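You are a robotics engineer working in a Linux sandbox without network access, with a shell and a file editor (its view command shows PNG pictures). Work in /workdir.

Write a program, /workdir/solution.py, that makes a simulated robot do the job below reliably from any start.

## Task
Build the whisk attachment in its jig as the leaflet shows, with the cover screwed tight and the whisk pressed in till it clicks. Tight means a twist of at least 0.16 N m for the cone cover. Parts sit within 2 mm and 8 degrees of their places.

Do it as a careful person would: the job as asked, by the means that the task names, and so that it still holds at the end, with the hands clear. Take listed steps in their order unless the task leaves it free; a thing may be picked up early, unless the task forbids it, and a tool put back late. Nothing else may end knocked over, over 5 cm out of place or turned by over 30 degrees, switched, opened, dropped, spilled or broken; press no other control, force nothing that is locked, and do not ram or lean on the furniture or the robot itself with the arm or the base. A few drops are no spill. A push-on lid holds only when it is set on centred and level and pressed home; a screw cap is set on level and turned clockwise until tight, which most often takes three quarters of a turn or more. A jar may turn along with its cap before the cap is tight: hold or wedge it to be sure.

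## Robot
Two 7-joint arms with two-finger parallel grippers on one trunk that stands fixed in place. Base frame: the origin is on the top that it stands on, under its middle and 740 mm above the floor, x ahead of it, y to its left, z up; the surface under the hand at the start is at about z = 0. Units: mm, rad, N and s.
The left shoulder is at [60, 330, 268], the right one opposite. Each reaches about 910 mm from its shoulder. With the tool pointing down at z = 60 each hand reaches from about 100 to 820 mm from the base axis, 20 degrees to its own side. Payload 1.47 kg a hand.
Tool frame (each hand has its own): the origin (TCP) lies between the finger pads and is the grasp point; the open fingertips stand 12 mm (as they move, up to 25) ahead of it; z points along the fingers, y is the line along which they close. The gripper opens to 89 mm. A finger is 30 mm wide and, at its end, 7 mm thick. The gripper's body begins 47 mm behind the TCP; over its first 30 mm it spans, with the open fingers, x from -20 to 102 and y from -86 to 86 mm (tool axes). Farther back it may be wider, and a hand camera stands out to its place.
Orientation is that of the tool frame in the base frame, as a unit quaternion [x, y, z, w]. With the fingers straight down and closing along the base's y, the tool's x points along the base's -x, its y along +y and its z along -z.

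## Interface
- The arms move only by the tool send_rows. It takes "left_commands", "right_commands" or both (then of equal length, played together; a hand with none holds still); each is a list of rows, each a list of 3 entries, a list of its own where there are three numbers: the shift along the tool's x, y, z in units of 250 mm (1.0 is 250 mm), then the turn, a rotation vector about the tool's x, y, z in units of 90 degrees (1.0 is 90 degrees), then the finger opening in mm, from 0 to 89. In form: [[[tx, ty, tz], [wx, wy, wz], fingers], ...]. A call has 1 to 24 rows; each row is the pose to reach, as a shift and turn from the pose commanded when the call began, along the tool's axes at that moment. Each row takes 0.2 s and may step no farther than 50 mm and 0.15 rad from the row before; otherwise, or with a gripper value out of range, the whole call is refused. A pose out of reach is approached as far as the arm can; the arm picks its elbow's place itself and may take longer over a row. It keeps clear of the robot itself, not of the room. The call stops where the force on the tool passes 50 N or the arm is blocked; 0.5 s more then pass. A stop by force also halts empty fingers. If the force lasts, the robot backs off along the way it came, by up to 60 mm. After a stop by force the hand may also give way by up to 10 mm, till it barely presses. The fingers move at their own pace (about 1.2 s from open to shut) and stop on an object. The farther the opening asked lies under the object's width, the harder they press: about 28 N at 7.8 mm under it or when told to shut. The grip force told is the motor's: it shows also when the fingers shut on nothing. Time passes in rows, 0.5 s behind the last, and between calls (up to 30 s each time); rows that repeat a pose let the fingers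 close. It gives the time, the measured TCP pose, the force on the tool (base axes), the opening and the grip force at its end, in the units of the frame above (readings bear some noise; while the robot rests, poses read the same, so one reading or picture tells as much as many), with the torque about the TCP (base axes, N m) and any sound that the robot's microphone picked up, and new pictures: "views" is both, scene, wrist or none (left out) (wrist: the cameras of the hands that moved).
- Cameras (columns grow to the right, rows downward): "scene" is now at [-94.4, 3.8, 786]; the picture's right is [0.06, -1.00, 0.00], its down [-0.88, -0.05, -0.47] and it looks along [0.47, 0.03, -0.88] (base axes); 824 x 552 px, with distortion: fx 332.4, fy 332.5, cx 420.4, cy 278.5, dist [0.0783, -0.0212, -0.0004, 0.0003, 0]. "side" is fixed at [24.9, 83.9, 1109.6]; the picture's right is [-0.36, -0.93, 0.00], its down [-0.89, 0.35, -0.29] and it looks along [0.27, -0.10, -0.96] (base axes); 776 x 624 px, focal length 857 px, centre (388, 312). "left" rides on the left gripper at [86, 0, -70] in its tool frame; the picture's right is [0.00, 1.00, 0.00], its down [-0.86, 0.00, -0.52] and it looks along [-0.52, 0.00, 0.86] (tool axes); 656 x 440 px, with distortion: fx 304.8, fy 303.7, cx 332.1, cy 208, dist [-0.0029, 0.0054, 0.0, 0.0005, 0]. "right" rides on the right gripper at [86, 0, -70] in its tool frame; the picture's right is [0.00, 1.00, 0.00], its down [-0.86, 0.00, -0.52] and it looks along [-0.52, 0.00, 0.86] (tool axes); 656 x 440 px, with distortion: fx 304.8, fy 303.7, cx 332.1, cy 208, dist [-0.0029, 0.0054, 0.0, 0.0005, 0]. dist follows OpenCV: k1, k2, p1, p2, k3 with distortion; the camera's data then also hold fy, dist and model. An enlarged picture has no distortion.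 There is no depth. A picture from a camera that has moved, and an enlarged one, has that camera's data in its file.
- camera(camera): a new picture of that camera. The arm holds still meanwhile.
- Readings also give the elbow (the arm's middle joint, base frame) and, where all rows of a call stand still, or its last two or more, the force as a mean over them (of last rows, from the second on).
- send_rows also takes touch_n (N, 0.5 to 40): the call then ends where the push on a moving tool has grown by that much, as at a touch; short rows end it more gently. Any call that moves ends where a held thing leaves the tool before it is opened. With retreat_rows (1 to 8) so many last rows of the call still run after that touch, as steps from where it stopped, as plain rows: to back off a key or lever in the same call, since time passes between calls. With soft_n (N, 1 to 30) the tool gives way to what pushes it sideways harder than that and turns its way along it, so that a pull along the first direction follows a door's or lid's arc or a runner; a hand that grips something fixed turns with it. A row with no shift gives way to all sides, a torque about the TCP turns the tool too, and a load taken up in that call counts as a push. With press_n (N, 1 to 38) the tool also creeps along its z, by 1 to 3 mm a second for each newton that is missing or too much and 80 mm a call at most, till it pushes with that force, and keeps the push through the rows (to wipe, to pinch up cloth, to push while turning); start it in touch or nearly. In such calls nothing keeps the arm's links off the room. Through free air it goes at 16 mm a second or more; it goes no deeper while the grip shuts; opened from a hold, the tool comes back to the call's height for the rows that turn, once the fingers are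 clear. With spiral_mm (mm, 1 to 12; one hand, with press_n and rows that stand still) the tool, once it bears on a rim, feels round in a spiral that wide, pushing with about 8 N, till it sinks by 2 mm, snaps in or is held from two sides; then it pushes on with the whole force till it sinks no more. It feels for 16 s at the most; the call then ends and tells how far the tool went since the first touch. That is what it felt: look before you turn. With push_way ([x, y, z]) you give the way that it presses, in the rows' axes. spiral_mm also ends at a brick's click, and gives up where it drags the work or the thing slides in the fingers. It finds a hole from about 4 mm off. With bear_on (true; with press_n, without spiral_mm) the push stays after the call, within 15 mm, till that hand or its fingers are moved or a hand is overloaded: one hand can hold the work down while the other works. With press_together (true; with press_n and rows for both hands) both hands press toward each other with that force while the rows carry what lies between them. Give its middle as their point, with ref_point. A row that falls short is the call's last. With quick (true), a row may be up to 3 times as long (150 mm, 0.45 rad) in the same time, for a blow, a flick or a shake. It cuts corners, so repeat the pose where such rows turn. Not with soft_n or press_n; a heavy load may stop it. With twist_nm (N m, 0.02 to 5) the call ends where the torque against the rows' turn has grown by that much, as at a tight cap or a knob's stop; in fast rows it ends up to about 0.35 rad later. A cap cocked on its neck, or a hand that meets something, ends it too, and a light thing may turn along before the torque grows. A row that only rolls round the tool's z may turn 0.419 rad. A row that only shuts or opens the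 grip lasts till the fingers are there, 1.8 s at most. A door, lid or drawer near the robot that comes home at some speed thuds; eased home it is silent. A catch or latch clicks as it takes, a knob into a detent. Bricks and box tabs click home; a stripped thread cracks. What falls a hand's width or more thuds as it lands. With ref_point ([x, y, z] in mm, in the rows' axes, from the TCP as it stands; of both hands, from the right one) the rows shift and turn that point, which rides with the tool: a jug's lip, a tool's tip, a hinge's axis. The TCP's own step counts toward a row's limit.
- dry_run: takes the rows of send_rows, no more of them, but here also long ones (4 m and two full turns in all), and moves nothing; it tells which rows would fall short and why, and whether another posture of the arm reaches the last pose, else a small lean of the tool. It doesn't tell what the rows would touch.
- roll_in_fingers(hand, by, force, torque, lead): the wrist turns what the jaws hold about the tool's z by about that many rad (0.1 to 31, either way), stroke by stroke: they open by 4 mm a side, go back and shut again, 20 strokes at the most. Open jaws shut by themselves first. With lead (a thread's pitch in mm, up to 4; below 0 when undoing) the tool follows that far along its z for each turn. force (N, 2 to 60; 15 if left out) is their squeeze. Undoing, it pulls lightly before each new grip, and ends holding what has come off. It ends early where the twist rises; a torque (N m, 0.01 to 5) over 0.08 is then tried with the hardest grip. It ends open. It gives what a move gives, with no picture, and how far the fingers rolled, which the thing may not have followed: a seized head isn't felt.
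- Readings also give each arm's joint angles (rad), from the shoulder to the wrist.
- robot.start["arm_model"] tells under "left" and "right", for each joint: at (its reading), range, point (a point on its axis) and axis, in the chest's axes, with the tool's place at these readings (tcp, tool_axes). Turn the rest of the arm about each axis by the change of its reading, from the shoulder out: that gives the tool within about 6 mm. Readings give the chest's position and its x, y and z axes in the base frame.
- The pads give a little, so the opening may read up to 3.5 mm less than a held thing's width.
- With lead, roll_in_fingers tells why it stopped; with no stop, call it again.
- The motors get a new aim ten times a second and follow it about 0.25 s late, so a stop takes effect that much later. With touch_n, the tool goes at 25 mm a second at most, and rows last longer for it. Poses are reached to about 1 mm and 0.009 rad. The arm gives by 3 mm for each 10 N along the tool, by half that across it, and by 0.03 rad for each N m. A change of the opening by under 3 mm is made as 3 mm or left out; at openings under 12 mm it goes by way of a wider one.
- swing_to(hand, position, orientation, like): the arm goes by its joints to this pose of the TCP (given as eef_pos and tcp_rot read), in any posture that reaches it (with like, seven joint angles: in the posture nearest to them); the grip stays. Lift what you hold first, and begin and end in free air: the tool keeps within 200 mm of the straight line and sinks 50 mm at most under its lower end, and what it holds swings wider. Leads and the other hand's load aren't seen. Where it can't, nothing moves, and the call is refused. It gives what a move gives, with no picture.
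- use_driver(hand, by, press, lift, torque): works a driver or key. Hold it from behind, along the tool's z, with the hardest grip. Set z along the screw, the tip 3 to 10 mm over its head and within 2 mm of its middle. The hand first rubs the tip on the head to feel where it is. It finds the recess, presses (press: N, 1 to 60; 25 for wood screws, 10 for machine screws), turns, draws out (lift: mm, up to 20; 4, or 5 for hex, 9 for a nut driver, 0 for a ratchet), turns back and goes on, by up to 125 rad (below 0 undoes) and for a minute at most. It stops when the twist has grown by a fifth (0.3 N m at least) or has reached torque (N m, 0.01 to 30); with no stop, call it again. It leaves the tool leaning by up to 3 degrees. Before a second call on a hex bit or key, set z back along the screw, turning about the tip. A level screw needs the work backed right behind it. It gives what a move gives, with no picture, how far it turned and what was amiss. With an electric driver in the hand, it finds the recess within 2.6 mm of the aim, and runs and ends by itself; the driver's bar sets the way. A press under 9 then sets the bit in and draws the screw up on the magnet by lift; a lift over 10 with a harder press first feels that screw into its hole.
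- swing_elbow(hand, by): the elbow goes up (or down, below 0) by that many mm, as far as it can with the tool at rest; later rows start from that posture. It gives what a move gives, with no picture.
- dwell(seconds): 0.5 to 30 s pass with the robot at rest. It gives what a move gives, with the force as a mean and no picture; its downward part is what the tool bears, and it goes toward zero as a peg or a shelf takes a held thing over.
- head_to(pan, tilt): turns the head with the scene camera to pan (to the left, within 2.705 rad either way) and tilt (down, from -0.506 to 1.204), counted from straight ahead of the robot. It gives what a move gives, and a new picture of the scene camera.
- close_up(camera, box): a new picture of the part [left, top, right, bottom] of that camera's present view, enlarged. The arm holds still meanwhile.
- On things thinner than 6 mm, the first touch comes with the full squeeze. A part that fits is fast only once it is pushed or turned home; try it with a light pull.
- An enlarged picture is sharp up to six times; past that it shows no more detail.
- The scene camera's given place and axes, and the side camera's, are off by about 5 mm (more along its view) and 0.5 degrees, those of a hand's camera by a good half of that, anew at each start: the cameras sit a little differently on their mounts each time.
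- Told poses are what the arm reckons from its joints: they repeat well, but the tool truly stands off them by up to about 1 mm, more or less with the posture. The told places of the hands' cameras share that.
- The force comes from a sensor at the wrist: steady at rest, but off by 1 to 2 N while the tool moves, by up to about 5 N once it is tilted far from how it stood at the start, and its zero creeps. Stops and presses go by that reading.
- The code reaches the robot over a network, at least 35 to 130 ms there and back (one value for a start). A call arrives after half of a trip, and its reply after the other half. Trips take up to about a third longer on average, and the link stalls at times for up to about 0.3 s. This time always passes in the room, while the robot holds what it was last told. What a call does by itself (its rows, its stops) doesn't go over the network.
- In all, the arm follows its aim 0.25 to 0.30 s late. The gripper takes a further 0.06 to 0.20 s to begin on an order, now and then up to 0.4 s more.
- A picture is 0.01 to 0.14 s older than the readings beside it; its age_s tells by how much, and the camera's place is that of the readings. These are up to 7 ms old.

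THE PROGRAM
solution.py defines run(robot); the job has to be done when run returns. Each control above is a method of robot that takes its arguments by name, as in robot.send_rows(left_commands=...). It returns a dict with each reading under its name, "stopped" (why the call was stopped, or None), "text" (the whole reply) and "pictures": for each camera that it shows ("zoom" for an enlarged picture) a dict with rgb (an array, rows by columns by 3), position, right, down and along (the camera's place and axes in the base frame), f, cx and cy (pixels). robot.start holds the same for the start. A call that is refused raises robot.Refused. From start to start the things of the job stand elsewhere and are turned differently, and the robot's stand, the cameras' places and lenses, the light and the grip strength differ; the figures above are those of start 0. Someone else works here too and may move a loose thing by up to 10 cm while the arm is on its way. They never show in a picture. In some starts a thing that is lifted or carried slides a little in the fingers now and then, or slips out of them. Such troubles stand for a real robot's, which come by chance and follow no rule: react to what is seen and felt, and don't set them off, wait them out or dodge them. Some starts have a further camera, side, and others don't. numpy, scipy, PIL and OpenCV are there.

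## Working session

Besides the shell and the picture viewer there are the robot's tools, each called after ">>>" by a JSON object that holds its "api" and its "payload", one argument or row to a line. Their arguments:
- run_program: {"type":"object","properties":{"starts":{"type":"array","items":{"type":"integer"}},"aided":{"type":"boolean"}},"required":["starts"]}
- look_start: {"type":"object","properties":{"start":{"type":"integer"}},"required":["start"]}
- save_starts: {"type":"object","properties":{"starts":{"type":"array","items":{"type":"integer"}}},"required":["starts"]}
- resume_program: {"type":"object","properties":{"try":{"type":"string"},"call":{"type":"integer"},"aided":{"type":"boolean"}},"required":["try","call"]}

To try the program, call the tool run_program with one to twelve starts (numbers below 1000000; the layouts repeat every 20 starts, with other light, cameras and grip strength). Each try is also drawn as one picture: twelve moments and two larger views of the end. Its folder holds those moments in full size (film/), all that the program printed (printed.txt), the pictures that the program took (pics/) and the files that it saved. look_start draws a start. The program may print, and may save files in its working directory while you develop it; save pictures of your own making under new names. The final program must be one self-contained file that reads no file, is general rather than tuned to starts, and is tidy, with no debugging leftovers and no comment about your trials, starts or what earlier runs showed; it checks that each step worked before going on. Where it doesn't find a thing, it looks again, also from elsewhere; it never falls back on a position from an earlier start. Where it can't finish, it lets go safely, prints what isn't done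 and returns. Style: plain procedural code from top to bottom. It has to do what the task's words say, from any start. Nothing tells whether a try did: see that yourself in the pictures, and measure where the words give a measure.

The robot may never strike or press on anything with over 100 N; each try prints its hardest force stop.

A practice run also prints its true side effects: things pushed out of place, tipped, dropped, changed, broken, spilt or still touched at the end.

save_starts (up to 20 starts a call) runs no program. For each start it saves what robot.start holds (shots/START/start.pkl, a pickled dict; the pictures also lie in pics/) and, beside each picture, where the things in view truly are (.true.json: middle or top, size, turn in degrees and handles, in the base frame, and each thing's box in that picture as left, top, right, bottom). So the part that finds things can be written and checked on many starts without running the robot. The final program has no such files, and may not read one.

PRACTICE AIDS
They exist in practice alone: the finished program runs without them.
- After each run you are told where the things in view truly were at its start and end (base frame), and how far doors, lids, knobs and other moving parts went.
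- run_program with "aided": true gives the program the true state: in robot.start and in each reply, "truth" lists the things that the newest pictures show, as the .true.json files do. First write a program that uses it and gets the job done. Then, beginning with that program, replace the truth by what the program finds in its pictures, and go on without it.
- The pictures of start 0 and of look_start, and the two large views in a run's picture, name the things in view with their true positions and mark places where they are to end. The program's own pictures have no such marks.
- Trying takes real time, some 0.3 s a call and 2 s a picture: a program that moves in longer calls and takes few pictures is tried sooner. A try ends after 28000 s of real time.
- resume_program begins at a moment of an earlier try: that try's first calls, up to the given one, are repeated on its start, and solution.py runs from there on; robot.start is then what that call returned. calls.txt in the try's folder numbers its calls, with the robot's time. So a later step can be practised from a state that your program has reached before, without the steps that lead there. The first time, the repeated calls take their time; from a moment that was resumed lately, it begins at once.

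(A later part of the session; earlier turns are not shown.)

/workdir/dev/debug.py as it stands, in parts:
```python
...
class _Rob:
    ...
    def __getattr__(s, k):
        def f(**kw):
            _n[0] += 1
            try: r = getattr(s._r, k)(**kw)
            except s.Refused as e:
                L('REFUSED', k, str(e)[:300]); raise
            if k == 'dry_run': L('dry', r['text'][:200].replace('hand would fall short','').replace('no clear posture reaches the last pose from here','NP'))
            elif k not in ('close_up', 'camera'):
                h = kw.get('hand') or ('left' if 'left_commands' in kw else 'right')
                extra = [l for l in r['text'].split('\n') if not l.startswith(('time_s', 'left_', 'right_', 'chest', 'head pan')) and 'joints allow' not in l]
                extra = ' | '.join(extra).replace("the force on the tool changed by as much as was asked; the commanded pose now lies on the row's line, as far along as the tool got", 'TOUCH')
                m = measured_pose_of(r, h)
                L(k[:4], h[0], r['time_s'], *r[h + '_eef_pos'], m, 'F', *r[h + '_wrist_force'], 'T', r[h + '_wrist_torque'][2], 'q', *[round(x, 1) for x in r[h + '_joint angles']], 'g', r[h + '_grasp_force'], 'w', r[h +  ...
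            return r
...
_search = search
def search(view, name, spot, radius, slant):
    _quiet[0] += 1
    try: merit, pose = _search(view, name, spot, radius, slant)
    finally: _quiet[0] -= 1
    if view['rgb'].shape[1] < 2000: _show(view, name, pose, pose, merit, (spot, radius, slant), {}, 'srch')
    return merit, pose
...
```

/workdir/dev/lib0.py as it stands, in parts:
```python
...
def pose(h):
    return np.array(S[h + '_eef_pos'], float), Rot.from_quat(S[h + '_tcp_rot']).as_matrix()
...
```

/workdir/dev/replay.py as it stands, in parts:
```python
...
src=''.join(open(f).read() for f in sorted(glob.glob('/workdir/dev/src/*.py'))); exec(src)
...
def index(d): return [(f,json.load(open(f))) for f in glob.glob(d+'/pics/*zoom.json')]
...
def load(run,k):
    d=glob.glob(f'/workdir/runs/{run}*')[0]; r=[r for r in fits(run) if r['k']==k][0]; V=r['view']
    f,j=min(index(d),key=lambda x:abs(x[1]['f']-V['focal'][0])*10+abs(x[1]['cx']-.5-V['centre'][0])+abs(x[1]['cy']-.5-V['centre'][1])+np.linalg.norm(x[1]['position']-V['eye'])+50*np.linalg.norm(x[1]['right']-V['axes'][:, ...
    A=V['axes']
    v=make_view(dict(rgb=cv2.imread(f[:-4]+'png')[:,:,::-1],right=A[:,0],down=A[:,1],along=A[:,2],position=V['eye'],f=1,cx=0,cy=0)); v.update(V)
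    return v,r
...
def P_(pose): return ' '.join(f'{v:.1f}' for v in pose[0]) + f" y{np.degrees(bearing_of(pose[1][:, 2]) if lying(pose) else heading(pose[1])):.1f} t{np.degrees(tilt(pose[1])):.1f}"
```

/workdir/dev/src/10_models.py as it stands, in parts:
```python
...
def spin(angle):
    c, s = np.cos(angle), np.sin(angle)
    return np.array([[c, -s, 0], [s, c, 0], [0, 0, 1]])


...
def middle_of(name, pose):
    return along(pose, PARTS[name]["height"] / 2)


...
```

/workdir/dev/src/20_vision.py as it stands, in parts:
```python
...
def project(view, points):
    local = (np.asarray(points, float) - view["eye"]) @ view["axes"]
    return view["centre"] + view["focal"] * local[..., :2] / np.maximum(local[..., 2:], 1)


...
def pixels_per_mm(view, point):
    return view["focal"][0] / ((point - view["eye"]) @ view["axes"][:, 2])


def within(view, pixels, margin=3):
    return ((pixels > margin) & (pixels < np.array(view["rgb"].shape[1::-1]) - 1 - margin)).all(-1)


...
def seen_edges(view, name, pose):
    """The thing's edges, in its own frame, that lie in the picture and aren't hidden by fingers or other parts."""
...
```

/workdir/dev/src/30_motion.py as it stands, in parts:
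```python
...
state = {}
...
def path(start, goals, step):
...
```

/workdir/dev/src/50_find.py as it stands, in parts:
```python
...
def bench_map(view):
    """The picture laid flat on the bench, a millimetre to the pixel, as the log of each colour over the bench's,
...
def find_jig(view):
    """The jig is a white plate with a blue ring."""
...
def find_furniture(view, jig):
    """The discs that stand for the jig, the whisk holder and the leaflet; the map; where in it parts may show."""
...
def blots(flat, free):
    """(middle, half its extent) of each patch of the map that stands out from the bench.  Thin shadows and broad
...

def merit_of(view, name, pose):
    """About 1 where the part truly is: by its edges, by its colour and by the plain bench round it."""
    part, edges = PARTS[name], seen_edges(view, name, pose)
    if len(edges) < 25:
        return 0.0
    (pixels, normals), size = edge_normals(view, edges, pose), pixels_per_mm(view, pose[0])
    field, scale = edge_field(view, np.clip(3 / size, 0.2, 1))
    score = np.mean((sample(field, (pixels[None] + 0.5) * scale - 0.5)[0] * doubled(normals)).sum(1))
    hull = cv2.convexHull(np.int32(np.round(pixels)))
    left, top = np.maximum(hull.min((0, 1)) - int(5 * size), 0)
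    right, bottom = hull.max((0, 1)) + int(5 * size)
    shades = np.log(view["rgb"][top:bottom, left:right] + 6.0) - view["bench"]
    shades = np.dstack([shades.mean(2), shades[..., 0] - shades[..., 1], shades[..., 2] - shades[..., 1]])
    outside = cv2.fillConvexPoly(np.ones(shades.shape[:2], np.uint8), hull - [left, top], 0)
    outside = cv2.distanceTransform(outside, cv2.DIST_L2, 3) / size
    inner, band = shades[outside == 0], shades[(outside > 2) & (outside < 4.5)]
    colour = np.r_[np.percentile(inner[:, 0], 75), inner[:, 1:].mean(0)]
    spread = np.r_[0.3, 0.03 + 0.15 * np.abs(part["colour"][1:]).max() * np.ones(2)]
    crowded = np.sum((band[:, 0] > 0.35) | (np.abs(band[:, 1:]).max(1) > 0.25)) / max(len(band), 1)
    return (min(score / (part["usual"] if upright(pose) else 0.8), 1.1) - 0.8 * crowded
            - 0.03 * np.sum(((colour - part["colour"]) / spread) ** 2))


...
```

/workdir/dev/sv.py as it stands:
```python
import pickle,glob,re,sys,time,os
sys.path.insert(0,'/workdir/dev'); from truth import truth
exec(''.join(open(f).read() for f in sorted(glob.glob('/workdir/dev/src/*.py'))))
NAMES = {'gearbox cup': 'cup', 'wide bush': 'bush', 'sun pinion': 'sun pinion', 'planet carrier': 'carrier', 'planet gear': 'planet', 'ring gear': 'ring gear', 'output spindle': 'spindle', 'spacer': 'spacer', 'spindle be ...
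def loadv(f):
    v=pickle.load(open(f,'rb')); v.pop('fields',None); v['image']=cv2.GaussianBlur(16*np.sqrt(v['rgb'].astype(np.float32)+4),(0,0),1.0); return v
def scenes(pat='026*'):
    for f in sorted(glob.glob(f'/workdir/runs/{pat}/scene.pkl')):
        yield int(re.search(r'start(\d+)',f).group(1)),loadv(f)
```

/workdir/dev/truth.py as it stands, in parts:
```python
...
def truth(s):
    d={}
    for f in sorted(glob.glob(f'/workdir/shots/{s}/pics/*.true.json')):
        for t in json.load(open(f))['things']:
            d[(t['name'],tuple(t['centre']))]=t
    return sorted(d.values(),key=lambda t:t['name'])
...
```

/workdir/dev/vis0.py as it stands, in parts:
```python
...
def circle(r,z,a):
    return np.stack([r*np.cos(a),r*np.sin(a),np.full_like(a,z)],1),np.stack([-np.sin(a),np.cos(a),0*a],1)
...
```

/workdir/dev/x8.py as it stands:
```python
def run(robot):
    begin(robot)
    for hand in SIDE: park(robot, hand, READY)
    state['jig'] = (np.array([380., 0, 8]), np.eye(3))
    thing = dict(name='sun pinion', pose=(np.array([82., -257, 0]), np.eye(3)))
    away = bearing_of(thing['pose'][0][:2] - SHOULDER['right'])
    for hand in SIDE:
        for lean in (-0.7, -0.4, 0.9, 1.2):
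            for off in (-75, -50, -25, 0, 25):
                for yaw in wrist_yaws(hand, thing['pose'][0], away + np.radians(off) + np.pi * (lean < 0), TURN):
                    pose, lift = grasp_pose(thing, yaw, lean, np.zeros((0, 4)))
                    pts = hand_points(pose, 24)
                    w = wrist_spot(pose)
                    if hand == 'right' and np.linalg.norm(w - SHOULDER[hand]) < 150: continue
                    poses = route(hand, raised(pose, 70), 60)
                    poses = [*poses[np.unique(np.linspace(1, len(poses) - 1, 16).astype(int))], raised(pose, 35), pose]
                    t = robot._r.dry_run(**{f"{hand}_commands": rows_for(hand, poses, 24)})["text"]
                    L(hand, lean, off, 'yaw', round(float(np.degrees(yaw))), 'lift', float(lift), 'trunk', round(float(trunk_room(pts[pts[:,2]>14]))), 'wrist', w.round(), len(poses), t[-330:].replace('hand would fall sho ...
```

```bash
cd /workdir; grep -v -E "send|swin" runs/031*/log.txt | sed 's/no clear posture reaches the last pose from here/NP/; s/^\[[0-9]*\] //' | awk '{h=""; for(i=1;i<=13;i++) h=h" "$i; r=substr($0,length($0)-150); print h" ... "r}' | cut -c1-250
```

```text
 left -0.7 -75 yaw 178 lift 0.0 trunk -19 wrist [250.0, -262.0] 18 ... yaw 178 lift 0.0 trunk -19 wrist [250.0, -262.0] 18 left : row 16, 17, 18 (row 16: the arm would meet the other arm; short by 49.0 mm and 0.14 rad; NP)
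 left -0.7 -50 yaw 203 lift 0.0 trunk -14 wrist [236.0, -191.0] 18 ... aw 203 lift 0.0 trunk -14 wrist [236.0, -191.0] 18 left : row 16, 17, 18 (row 16: the arm would meet the other arm; short by 41.0 mm and 0.105 rad; NP)
 left -0.7 -25 yaw 228 lift 0.0 trunk -11 wrist [194.0, -132.0] 18 ... yaw 228 lift 0.0 trunk -11 wrist [194.0, -132.0] 18 left : row 16, 17, 18 (row 16: the arm would meet the other arm; short by 39.0 mm and 0.14 rad; NP)
 left -0.4 -75 yaw 178 lift 0.0 trunk -41 wrist [179.0, -260.0] 18 ... w 178 lift 0.0 trunk -41 wrist [179.0, -260.0] 18 left : row 16, 17, 18 (row 16: the arm would meet the other arm; short by 104.0 mm and 0.262 rad; NP)
 left -0.4 -50 yaw 203 lift 0.0 trunk -18 wrist [171.0, -219.0] 18 ... w 203 lift 0.0 trunk -18 wrist [171.0, -219.0] 18 left : row 16, 17, 18 (row 16: the arm would meet the other arm; short by 102.0 mm and 0.279 rad; NP)
 left -0.4 -25 yaw 228 lift 0.0 trunk -15 wrist [146.0, -185.0] 18 ... w 228 lift 0.0 trunk -15 wrist [146.0, -185.0] 18 left : row 16, 17, 18 (row 16: the arm would meet the other arm; short by 104.0 mm and 0.314 rad; NP)
 left 0.9 -75 yaw -2 lift 0.0 trunk -25 wrist [287.0, -263.0] 18 ... yaw -2 lift 0.0 trunk -25 wrist [287.0, -263.0] 18 left : row 16, 17, 18 (row 16: the arm would meet the other arm; short by 77.0 mm and 0.105 rad; NP)
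 left 0.9 -50 yaw 23 lift 0.0 trunk -22 wrist [270.0, -176.0] 18 ...  23 lift 0.0 trunk -22 wrist [270.0, -176.0] 18 left : row 15, 16, 17, 18 (row 15: the arm would meet the other arm; short by 5.0 mm and 0.017 rad; NP)
 left 0.9 -25 yaw 48 lift 0.0 trunk -10 wrist [219.0, -104.0] 18 ...  the arm would meet the other arm; short by 83.0 mm and 0.175 rad; NP; it does with the tool turned by [-0.209, -0.244, 0.401] rad about the base axes)
 left 0.9 0 yaw 73 lift 0.0 trunk -3 wrist [141.0, -61.0] 18 ... ] 18 left : row 16, 17, 18 (row 16: the arm would meet the other arm; short by 88.0 mm and 0.209 rad; another posture of the arm reaches the last pose)
 left 0.9 25 yaw 98 lift 0.0 trunk -10 wrist [53.0, -54.0] 18 ...  the arm would meet the other arm; short by 87.0 mm and 0.279 rad; NP; it does with the tool turned by [-0.401, 0.175, -0.297] rad about the base axes)
 left 1.2 -75 yaw -2 lift 0.0 trunk -11 wrist [331.0, -265.0] 18 ... w -2 lift 0.0 trunk -11 wrist [331.0, -265.0] 18 left : row 16, 17, 18 (row 16: the arm would meet the robot's body; short by 37.0 mm and 0.07 rad; NP)
 left 1.2 -50 yaw 23 lift 0.0 trunk -8 wrist [311.0, -159.0] 17 ...  yaw 23 lift 0.0 trunk -8 wrist [311.0, -159.0] 17 left : row 15, 16, 17 (row 15: the arm would meet the other arm; short by 17.0 mm and 0.035 rad; NP)
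 left 1.2 -25 yaw 48 lift 0.0 trunk -3 wrist [248.0, -71.0] 18 ... 6: the arm would meet the other arm; short by 12.0 mm and 0.035 rad; NP; it does with the tool turned by [-0.07, -0.07, 0.244] rad about the base axes)
 left 1.2 0 yaw 73 lift 0.0 trunk 4 wrist [154.0, -19.0] 18 ... left 1.2 0 yaw 73 lift 0.0 trunk 4 wrist [154.0, -19.0] 18 every row is in reach
 left 1.2 25 yaw 98 lift 0.0 trunk -24 wrist [46.0, -11.0] 18 ... the arm would meet the robot's body; short by 12.0 mm and 0.0 rad; NP; it does with the tool turned by [-0.192, 0.035, -0.175] rad about the base axes)
 right -0.7 -75 yaw -182 lift 0.0 trunk -19 wrist [250.0, -262.0] 18 ... 82 lift 0.0 trunk -19 wrist [250.0, -262.0] 18 right : row 16, 17, 18 (row 16: the arm would meet the robot's body; short by 65.0 mm and 0.297 rad; NP)
 right -0.7 -50 yaw -157 lift 0.0 trunk -14 wrist [236.0, -191.0] 18 ... 57 lift 0.0 trunk -14 wrist [236.0, -191.0] 18 right : row 16, 17, 18 (row 16: the arm would meet the robot's body; short by 36.0 mm and 0.157 rad; NP)
 right -0.7 -25 yaw -132 lift 0.0 trunk -11 wrist [194.0, -132.0] 18 ... 32 lift 0.0 trunk -11 wrist [194.0, -132.0] 18 right : row 16, 17, 18 (row 16: the arm would meet the robot's body; short by 10.0 mm and 0.052 rad; NP)
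 right -0.7 0 yaw -107 lift 0.0 trunk -5 wrist [130.0, -96.0] 18 ... : the arm would meet the robot's body; short by 10.0 mm and 0.0 rad; NP; it does with the tool turned by [0.14, -0.192, 0.122] rad about the base axes)
 right -0.7 25 yaw -82 lift 0.0 trunk -11 wrist [58.0, -91.0] 18 ... e arm would meet the robot's body; short by 10.0 mm and 0.052 rad; NP; it does with the tool turned by [-0.052, 0.401, -0.332] rad about the base axes)
 right -0.4 -50 yaw -157 lift 0.0 trunk -18 wrist [171.0, -219.0] 18 ... 57 lift 0.0 trunk -18 wrist [171.0, -219.0] 18 right : row 16, 17, 18 (row 16: the arm would meet the robot's body; short by 48.0 mm and 0.175 rad; NP)
 right -0.4 -25 yaw -132 lift 0.0 trunk -15 wrist [146.0, -185.0] 18 ... 32 lift 0.0 trunk -15 wrist [146.0, -185.0] 18 right : row 16, 17, 18 (row 16: the arm would meet the robot's body; short by 23.0 mm and 0.087 rad; NP)
 right -0.4 0 yaw -107 lift 0.0 trunk -8 wrist [110.0, -164.0] 18 ... 107 lift 0.0 trunk -8 wrist [110.0, -164.0] 18 right : row 16, 17, 18 (row 16: the arm would meet the robot's body; short by 11.0 mm and 0.035 rad; NP)
 right -0.4 25 yaw -82 lift 0.0 trunk -15 wrist [68.0, -161.0] 18 ... -82 lift 0.0 trunk -15 wrist [68.0, -161.0] 18 right : row 16, 17, 18 (row 16: the arm would meet the robot's body; short by 23.0 mm and 0.105 rad; NP)
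 right 0.9 -75 yaw -2 lift 0.0 trunk -25 wrist [287.0, -263.0] 14 ...  0.0 trunk -25 wrist [287.0, -263.0] 14 right : row 10, 11, 12, 13, 14 (row 10: the arm would meet the robot's body; short by 7.0 mm and 0.017 rad; NP)
 right 0.9 -50 yaw 23 lift 0.0 trunk -22 wrist [270.0, -176.0] 15 ... ift 0.0 trunk -22 wrist [270.0, -176.0] 15 right : row 12, 13, 14, 15 (row 12: the arm would meet the robot's body; short by 10.0 mm and 0.035 rad; NP)
 right 0.9 -25 yaw 48 lift 0.0 trunk -10 wrist [219.0, -104.0] 16 ... he arm would meet the robot's body; short by 8.0 mm and 0.035 rad; NP; it does with the tool turned by [-0.209, -0.244, 0.419] rad about the base axes)
 right 1.2 -75 yaw -2 lift 0.0 trunk -11 wrist [331.0, -265.0] 17 ... 0.0 trunk -11 wrist [331.0, -265.0] 17 right : row 13, 14, 15, 16, 17 (row 13: the arm would meet the robot's body; short by 26.0 mm and 0.122 rad; NP)
 right 1.2 -50 yaw 23 lift 0.0 trunk -8 wrist [311.0, -159.0] 17 ...  lift 0.0 trunk -8 wrist [311.0, -159.0] 17 right : row 14, 15, 16, 17 (row 14: the arm would meet the robot's body; short by 13.0 mm and 0.07 rad; NP)
 right 1.2 -25 yaw 48 lift 0.0 trunk -3 wrist [248.0, -71.0] 18 ... : the arm would meet the robot's body; short by 26.0 mm and 0.0 rad; NP; it does with the tool turned by [-0.07, -0.07, 0.244] rad about the base axes)
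```

```bash
cd /workdir && cat > /tmp/p2.py <<'EOF'
import sys; sys.path.insert(0,'/workdir/dev'); from sv import *
import sv
for S,v in sorted(list(scenes('026*'))+list(scenes('029*')),key=lambda x:x[0]%20):
    T={t['name']:t for t in truth(S%20)}
    state.clear(); state.update(fitted=[]); jig=find_jig(v)
    h=T['whisk holder']; a=np.radians(h['yaw']+90) if 'yaw' in h else None
    tj=np.array(h['centre'])-spin(a)@[70,-200,0]
    v['eye']=v['eye']+(tj-jig[0])*[1,1,0]; jig=(np.r_[tj[:2],8],jig[1])
    F=find_furniture(v,jig)[0]; lf=F[-17*36:]; hd=F[F[:,3]==17]
    l=T['leaflet']; R=spin(np.radians(l['yaw']+90)); loc=(np.c_[lf[:,:2],lf[:,3]]-np.array(l['centre']))@R
    hl=(np.c_[hd[:,:2],hd[:,3]]-np.array(h['centre']))@spin(a)
    print(S%20,'leaflet front x',loc[[0,35],0].round(),'y',loc[[0,35],1].round(),'holder x',hl[:,0].min().round(),hl[:,0].max().round(),'y',hl[:,1].min().round(),hl[:,1].max().round(), l.get('size'),h.get('size'))
EOF
OMP_NUM_THREADS=1 python /tmp/p2.py; cat dev/truth.py
```

```text
0 leaflet front x [-83. -87.] y [-215.  209.] holder x -22.0 28.0 y -59.0 61.0 [420.0, 193.0, 265.0] [130.0, 60.0, 16.0]
1 leaflet front x [-82. -92.] y [-214.  209.] holder x -22.0 28.0 y -59.0 61.0 [420.0, 193.0, 265.0] [130.0, 60.0, 16.0]
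2 leaflet front x [-90. -91.] y [-208.  216.] holder x -18.0 32.0 y -65.0 55.0 [420.0, 193.0, 265.0] [130.0, 60.0, 16.0]
3 leaflet front x [-81. -89.] y [-213.  210.] holder x -21.0 29.0 y -65.0 55.0 [420.0, 193.0, 265.0] [130.0, 60.0, 16.0]
4 leaflet front x [-108. -114.] y [-242.  182.] holder x -50.0 4.0 y -91.0 31.0 [420.0, 193.0, 265.0] [130.0, 60.0, 16.0]
5 leaflet front x [-95. -91.] y [-216.  208.] holder x -27.0 29.0 y -65.0 58.0 [420.0, 193.0, 265.0] [130.0, 60.0, 16.0]
6 leaflet front x [-91. -88.] y [-221.  203.] holder x -22.0 28.0 y -64.0 56.0 [420.0, 193.0, 265.0] [130.0, 60.0, 16.0]
7 leaflet front x [-83. -86.] y [-214.  210.] holder x -19.0 31.0 y -65.0 55.0 [420.0, 193.0, 265.0] [130.0, 60.0, 16.0]
8 leaflet front x [-79. -91.] y [-214.  210.] holder x -18.0 32.0 y -63.0 57.0 [420.0, 193.0, 265.0] [130.0, 60.0, 16.0]
9 leaflet front x [-88. -85.] y [-214.  210.] holder x -27.0 29.0 y -70.0 52.0 [420.0, 193.0, 265.0] [130.0, 60.0, 16.0]
10 leaflet front x [-89. -87.] y [-210.  214.] holder x -22.0 28.0 y -65.0 55.0 [420.0, 193.0, 265.0] [130.0, 60.0, 16.0]
11 leaflet front x [-92. -79.] y [-207.  216.] holder x -22.0 28.0 y -63.0 57.0 [420.0, 193.0, 265.0] [130.0, 60.0, 16.0]
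12 leaflet front x [-90. -83.] y [-209.  215.] holder x -22.0 28.0 y -62.0 58.0 [420.0, 193.0, 265.0] [130.0, 60.0, 16.0]
13 leaflet front x [-84. -95.] y [-213.  210.] holder x -22.0 28.0 y -57.0 63.0 [420.0, 193.0, 265.0] [130.0, 60.0, 16.0]
14 leaflet front x [-82. -90.] y [-215.  208.] holder x -21.0 29.0 y -61.0 59.0 [420.0, 193.0, 265.0] [130.0, 60.0, 16.0]
15 leaflet front x [-91. -82.] y [-209.  215.] holder x -22.0 28.0 y -63.0 57.0 [420.0, 193.0, 265.0] [130.0, 60.0, 16.0]
16 leaflet front x [-81. -89.] y [-216.  208.] holder x -19.0 31.0 y -63.0 57.0 [420.0, 193.0, 265.0] [130.0, 60.0, 16.0]
17 leaflet front x [-86. -88.] y [-215.  209.] holder x -21.0 29.0 y -63.0 57.0 [420.0, 193.0, 265.0] [130.0, 60.0, 16.0]
18 leaflet front x [-85. -92.] y [-215.  209.] holder x -22.0 28.0 y -61.0 59.0 [420.0, 193.0, 265.0] [130.0, 60.0, 16.0]
19 leaflet front x [-80. -90.] y [-217.  206.] holder x -22.0 28.0 y -65.0 55.0 [420.0, 193.0, 265.0] [130.0, 60.0, 16.0]
import json,glob
def truth(s):
    d={}
    for f in sorted(glob.glob(f'/workdir/shots/{s}/pics/*.true.json')):
        for t in json.load(open(f))['things']:
            d[(t['name'],tuple(t['centre']))]=t
    return sorted(d.values(),key=lambda t:t['name'])
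if __name__=='__main__':
    for s in range(20):
        T=truth(s)
        print('==',s,len(T),'; '.join(f"{t['name'].split()[0][:4]}{t['name'].split()[-1][:4]} {int(t['centre'][0])},{int(t['centre'][1])},{int(t['centre'][2])}"+(f" y{int(t['yaw'])}" if t['name'] in('leaflet','balloon whisk','whisk holder') else '')+(f" T{t['tilt']}" if t['tilt'] else '') for t in T))
    import collections
    print(collections.Counter((t['name'],tuple(t['size'])) for s in range(20) for t in truth(s)))
```

```bash
cd /workdir && cat >> dev/replay.py <<'EOF'
def wide(run,call):
    v=pickle.load(open(glob.glob(f'/workdir/runs/{run}*')[0]+f'/wide{call:04d}.pkl','rb')); v['image']=cv2.GaussianBlur(16*np.sqrt(v['rgb'].astype(np.float32)+4),(0,0),1.0); return v
def crop(v,name,pose,h=40,text='',size=400):
    c=middle_of(name,pose); p=project(v,c); z=size/2/(pixels_per_mm(v,c)*h); M=np.array([[z,0,size/2-z*p[0]],[0,z,size/2-z*p[1]]])
    im=cv2.warpAffine(np.ascontiguousarray(v['rgb'][:,:,::-1]),M,(size,size),flags=cv2.INTER_CUBIC); e=seen_edges(v,name,pose)
    for a,b in project(v,e[:,:3]@pose[1].T+pose[0])@M[:,:2].T+M[:,2]: cv2.circle(im,(int(a*8),int(b*8)),6,(0,255,0),-1,cv2.LINE_AA,3)
    cv2.putText(im,text,(5,20),0,.55,(0,255,255),2); return im
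def grid(ims,n=4):
    n=min(n,len(ims))
    while len(ims)%n: ims.append(ims[0]*0)
    cv2.imwrite('/workdir/tmp/m.jpg',np.vstack([np.hstack(ims[k:k+n]) for k in range(0,len(ims),n)]),[1,90])
EOF
cat > /tmp/c3.py <<'EOF'
import sys; sys.path.insert(0,'/workdir/dev'); from replay import *
import inspect as I
s=src[src.index('def merit_of'):src.index('def search(')].replace("    return (min(score","    view['dbg']=(round(float(score),2),colour.round(2).tolist(),round(float(crowded),2))\n    return (min(score"); exec(s)
ims=[]
calls=sorted(int(f[-8:-4]) for f in glob.glob('/workdir/runs/030_start102/wide*.pkl'))
for c in calls[2:9]+[None]:
    if c: v=wide('030_start102',c)
    else: v,r=load('030_start102',37)
    if not within(v,project(v,[257,5,7])): continue
    m,p=search(v,'sun pinion',np.array([257.,4,7.6]),12,0); merit_of(v,'sun pinion',p)
    print(c,round(m,2),P_(p),v['dbg'])
    if c:
        state.update(v['state']); flat,free=bench_map(v); print('   blots',[(b[0].round().tolist(),round(b[1])) for b in blots(flat,free) if np.linalg.norm(b[0][:2]-[257,5])<40])
    ims.append(crop(v,'sun pinion',p,text=f'{c} {m:.2f}'))
grid(ims)
EOF
OMP_NUM_THREADS=1 python /tmp/c3.py
```

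```text
140 0.31 254.0 18.8 7.7 y-93.1 t90.0 (0.26, [0.13, 0.02, -0.0], 0.0)
   blots [([256.0, 4.0, 3.0], 17)]
149 0.53 258.9 19.3 7.7 y-88.1 t90.0 (0.43, [0.4, 0.02, -0.01], 0.0)
   blots [([262.0, 6.0, 3.0], 16)]
164 0.28 256.3 18.9 7.7 y-87.9 t90.0 (0.23, [0.22, 0.02, -0.0], 0.0)
   blots [([256.0, 4.0, 3.0], 17)]
173 0.55 258.9 18.9 7.7 y-88.1 t90.0 (0.45, [0.4, 0.03, -0.0], 0.0)
   blots [([263.0, 5.0, 3.0], 16)]
184 0.52 255.3 19.6 7.7 y-89.8 t90.0 (0.43, [0.41, 0.03, -0.01], 0.0)
   blots [([254.0, 5.0, 3.0], 17)]
None 0.41 257.5 18.0 7.6 y-89.5 t90.0 (0.34, [0.06, 0.02, 0.01], 0.0)
```

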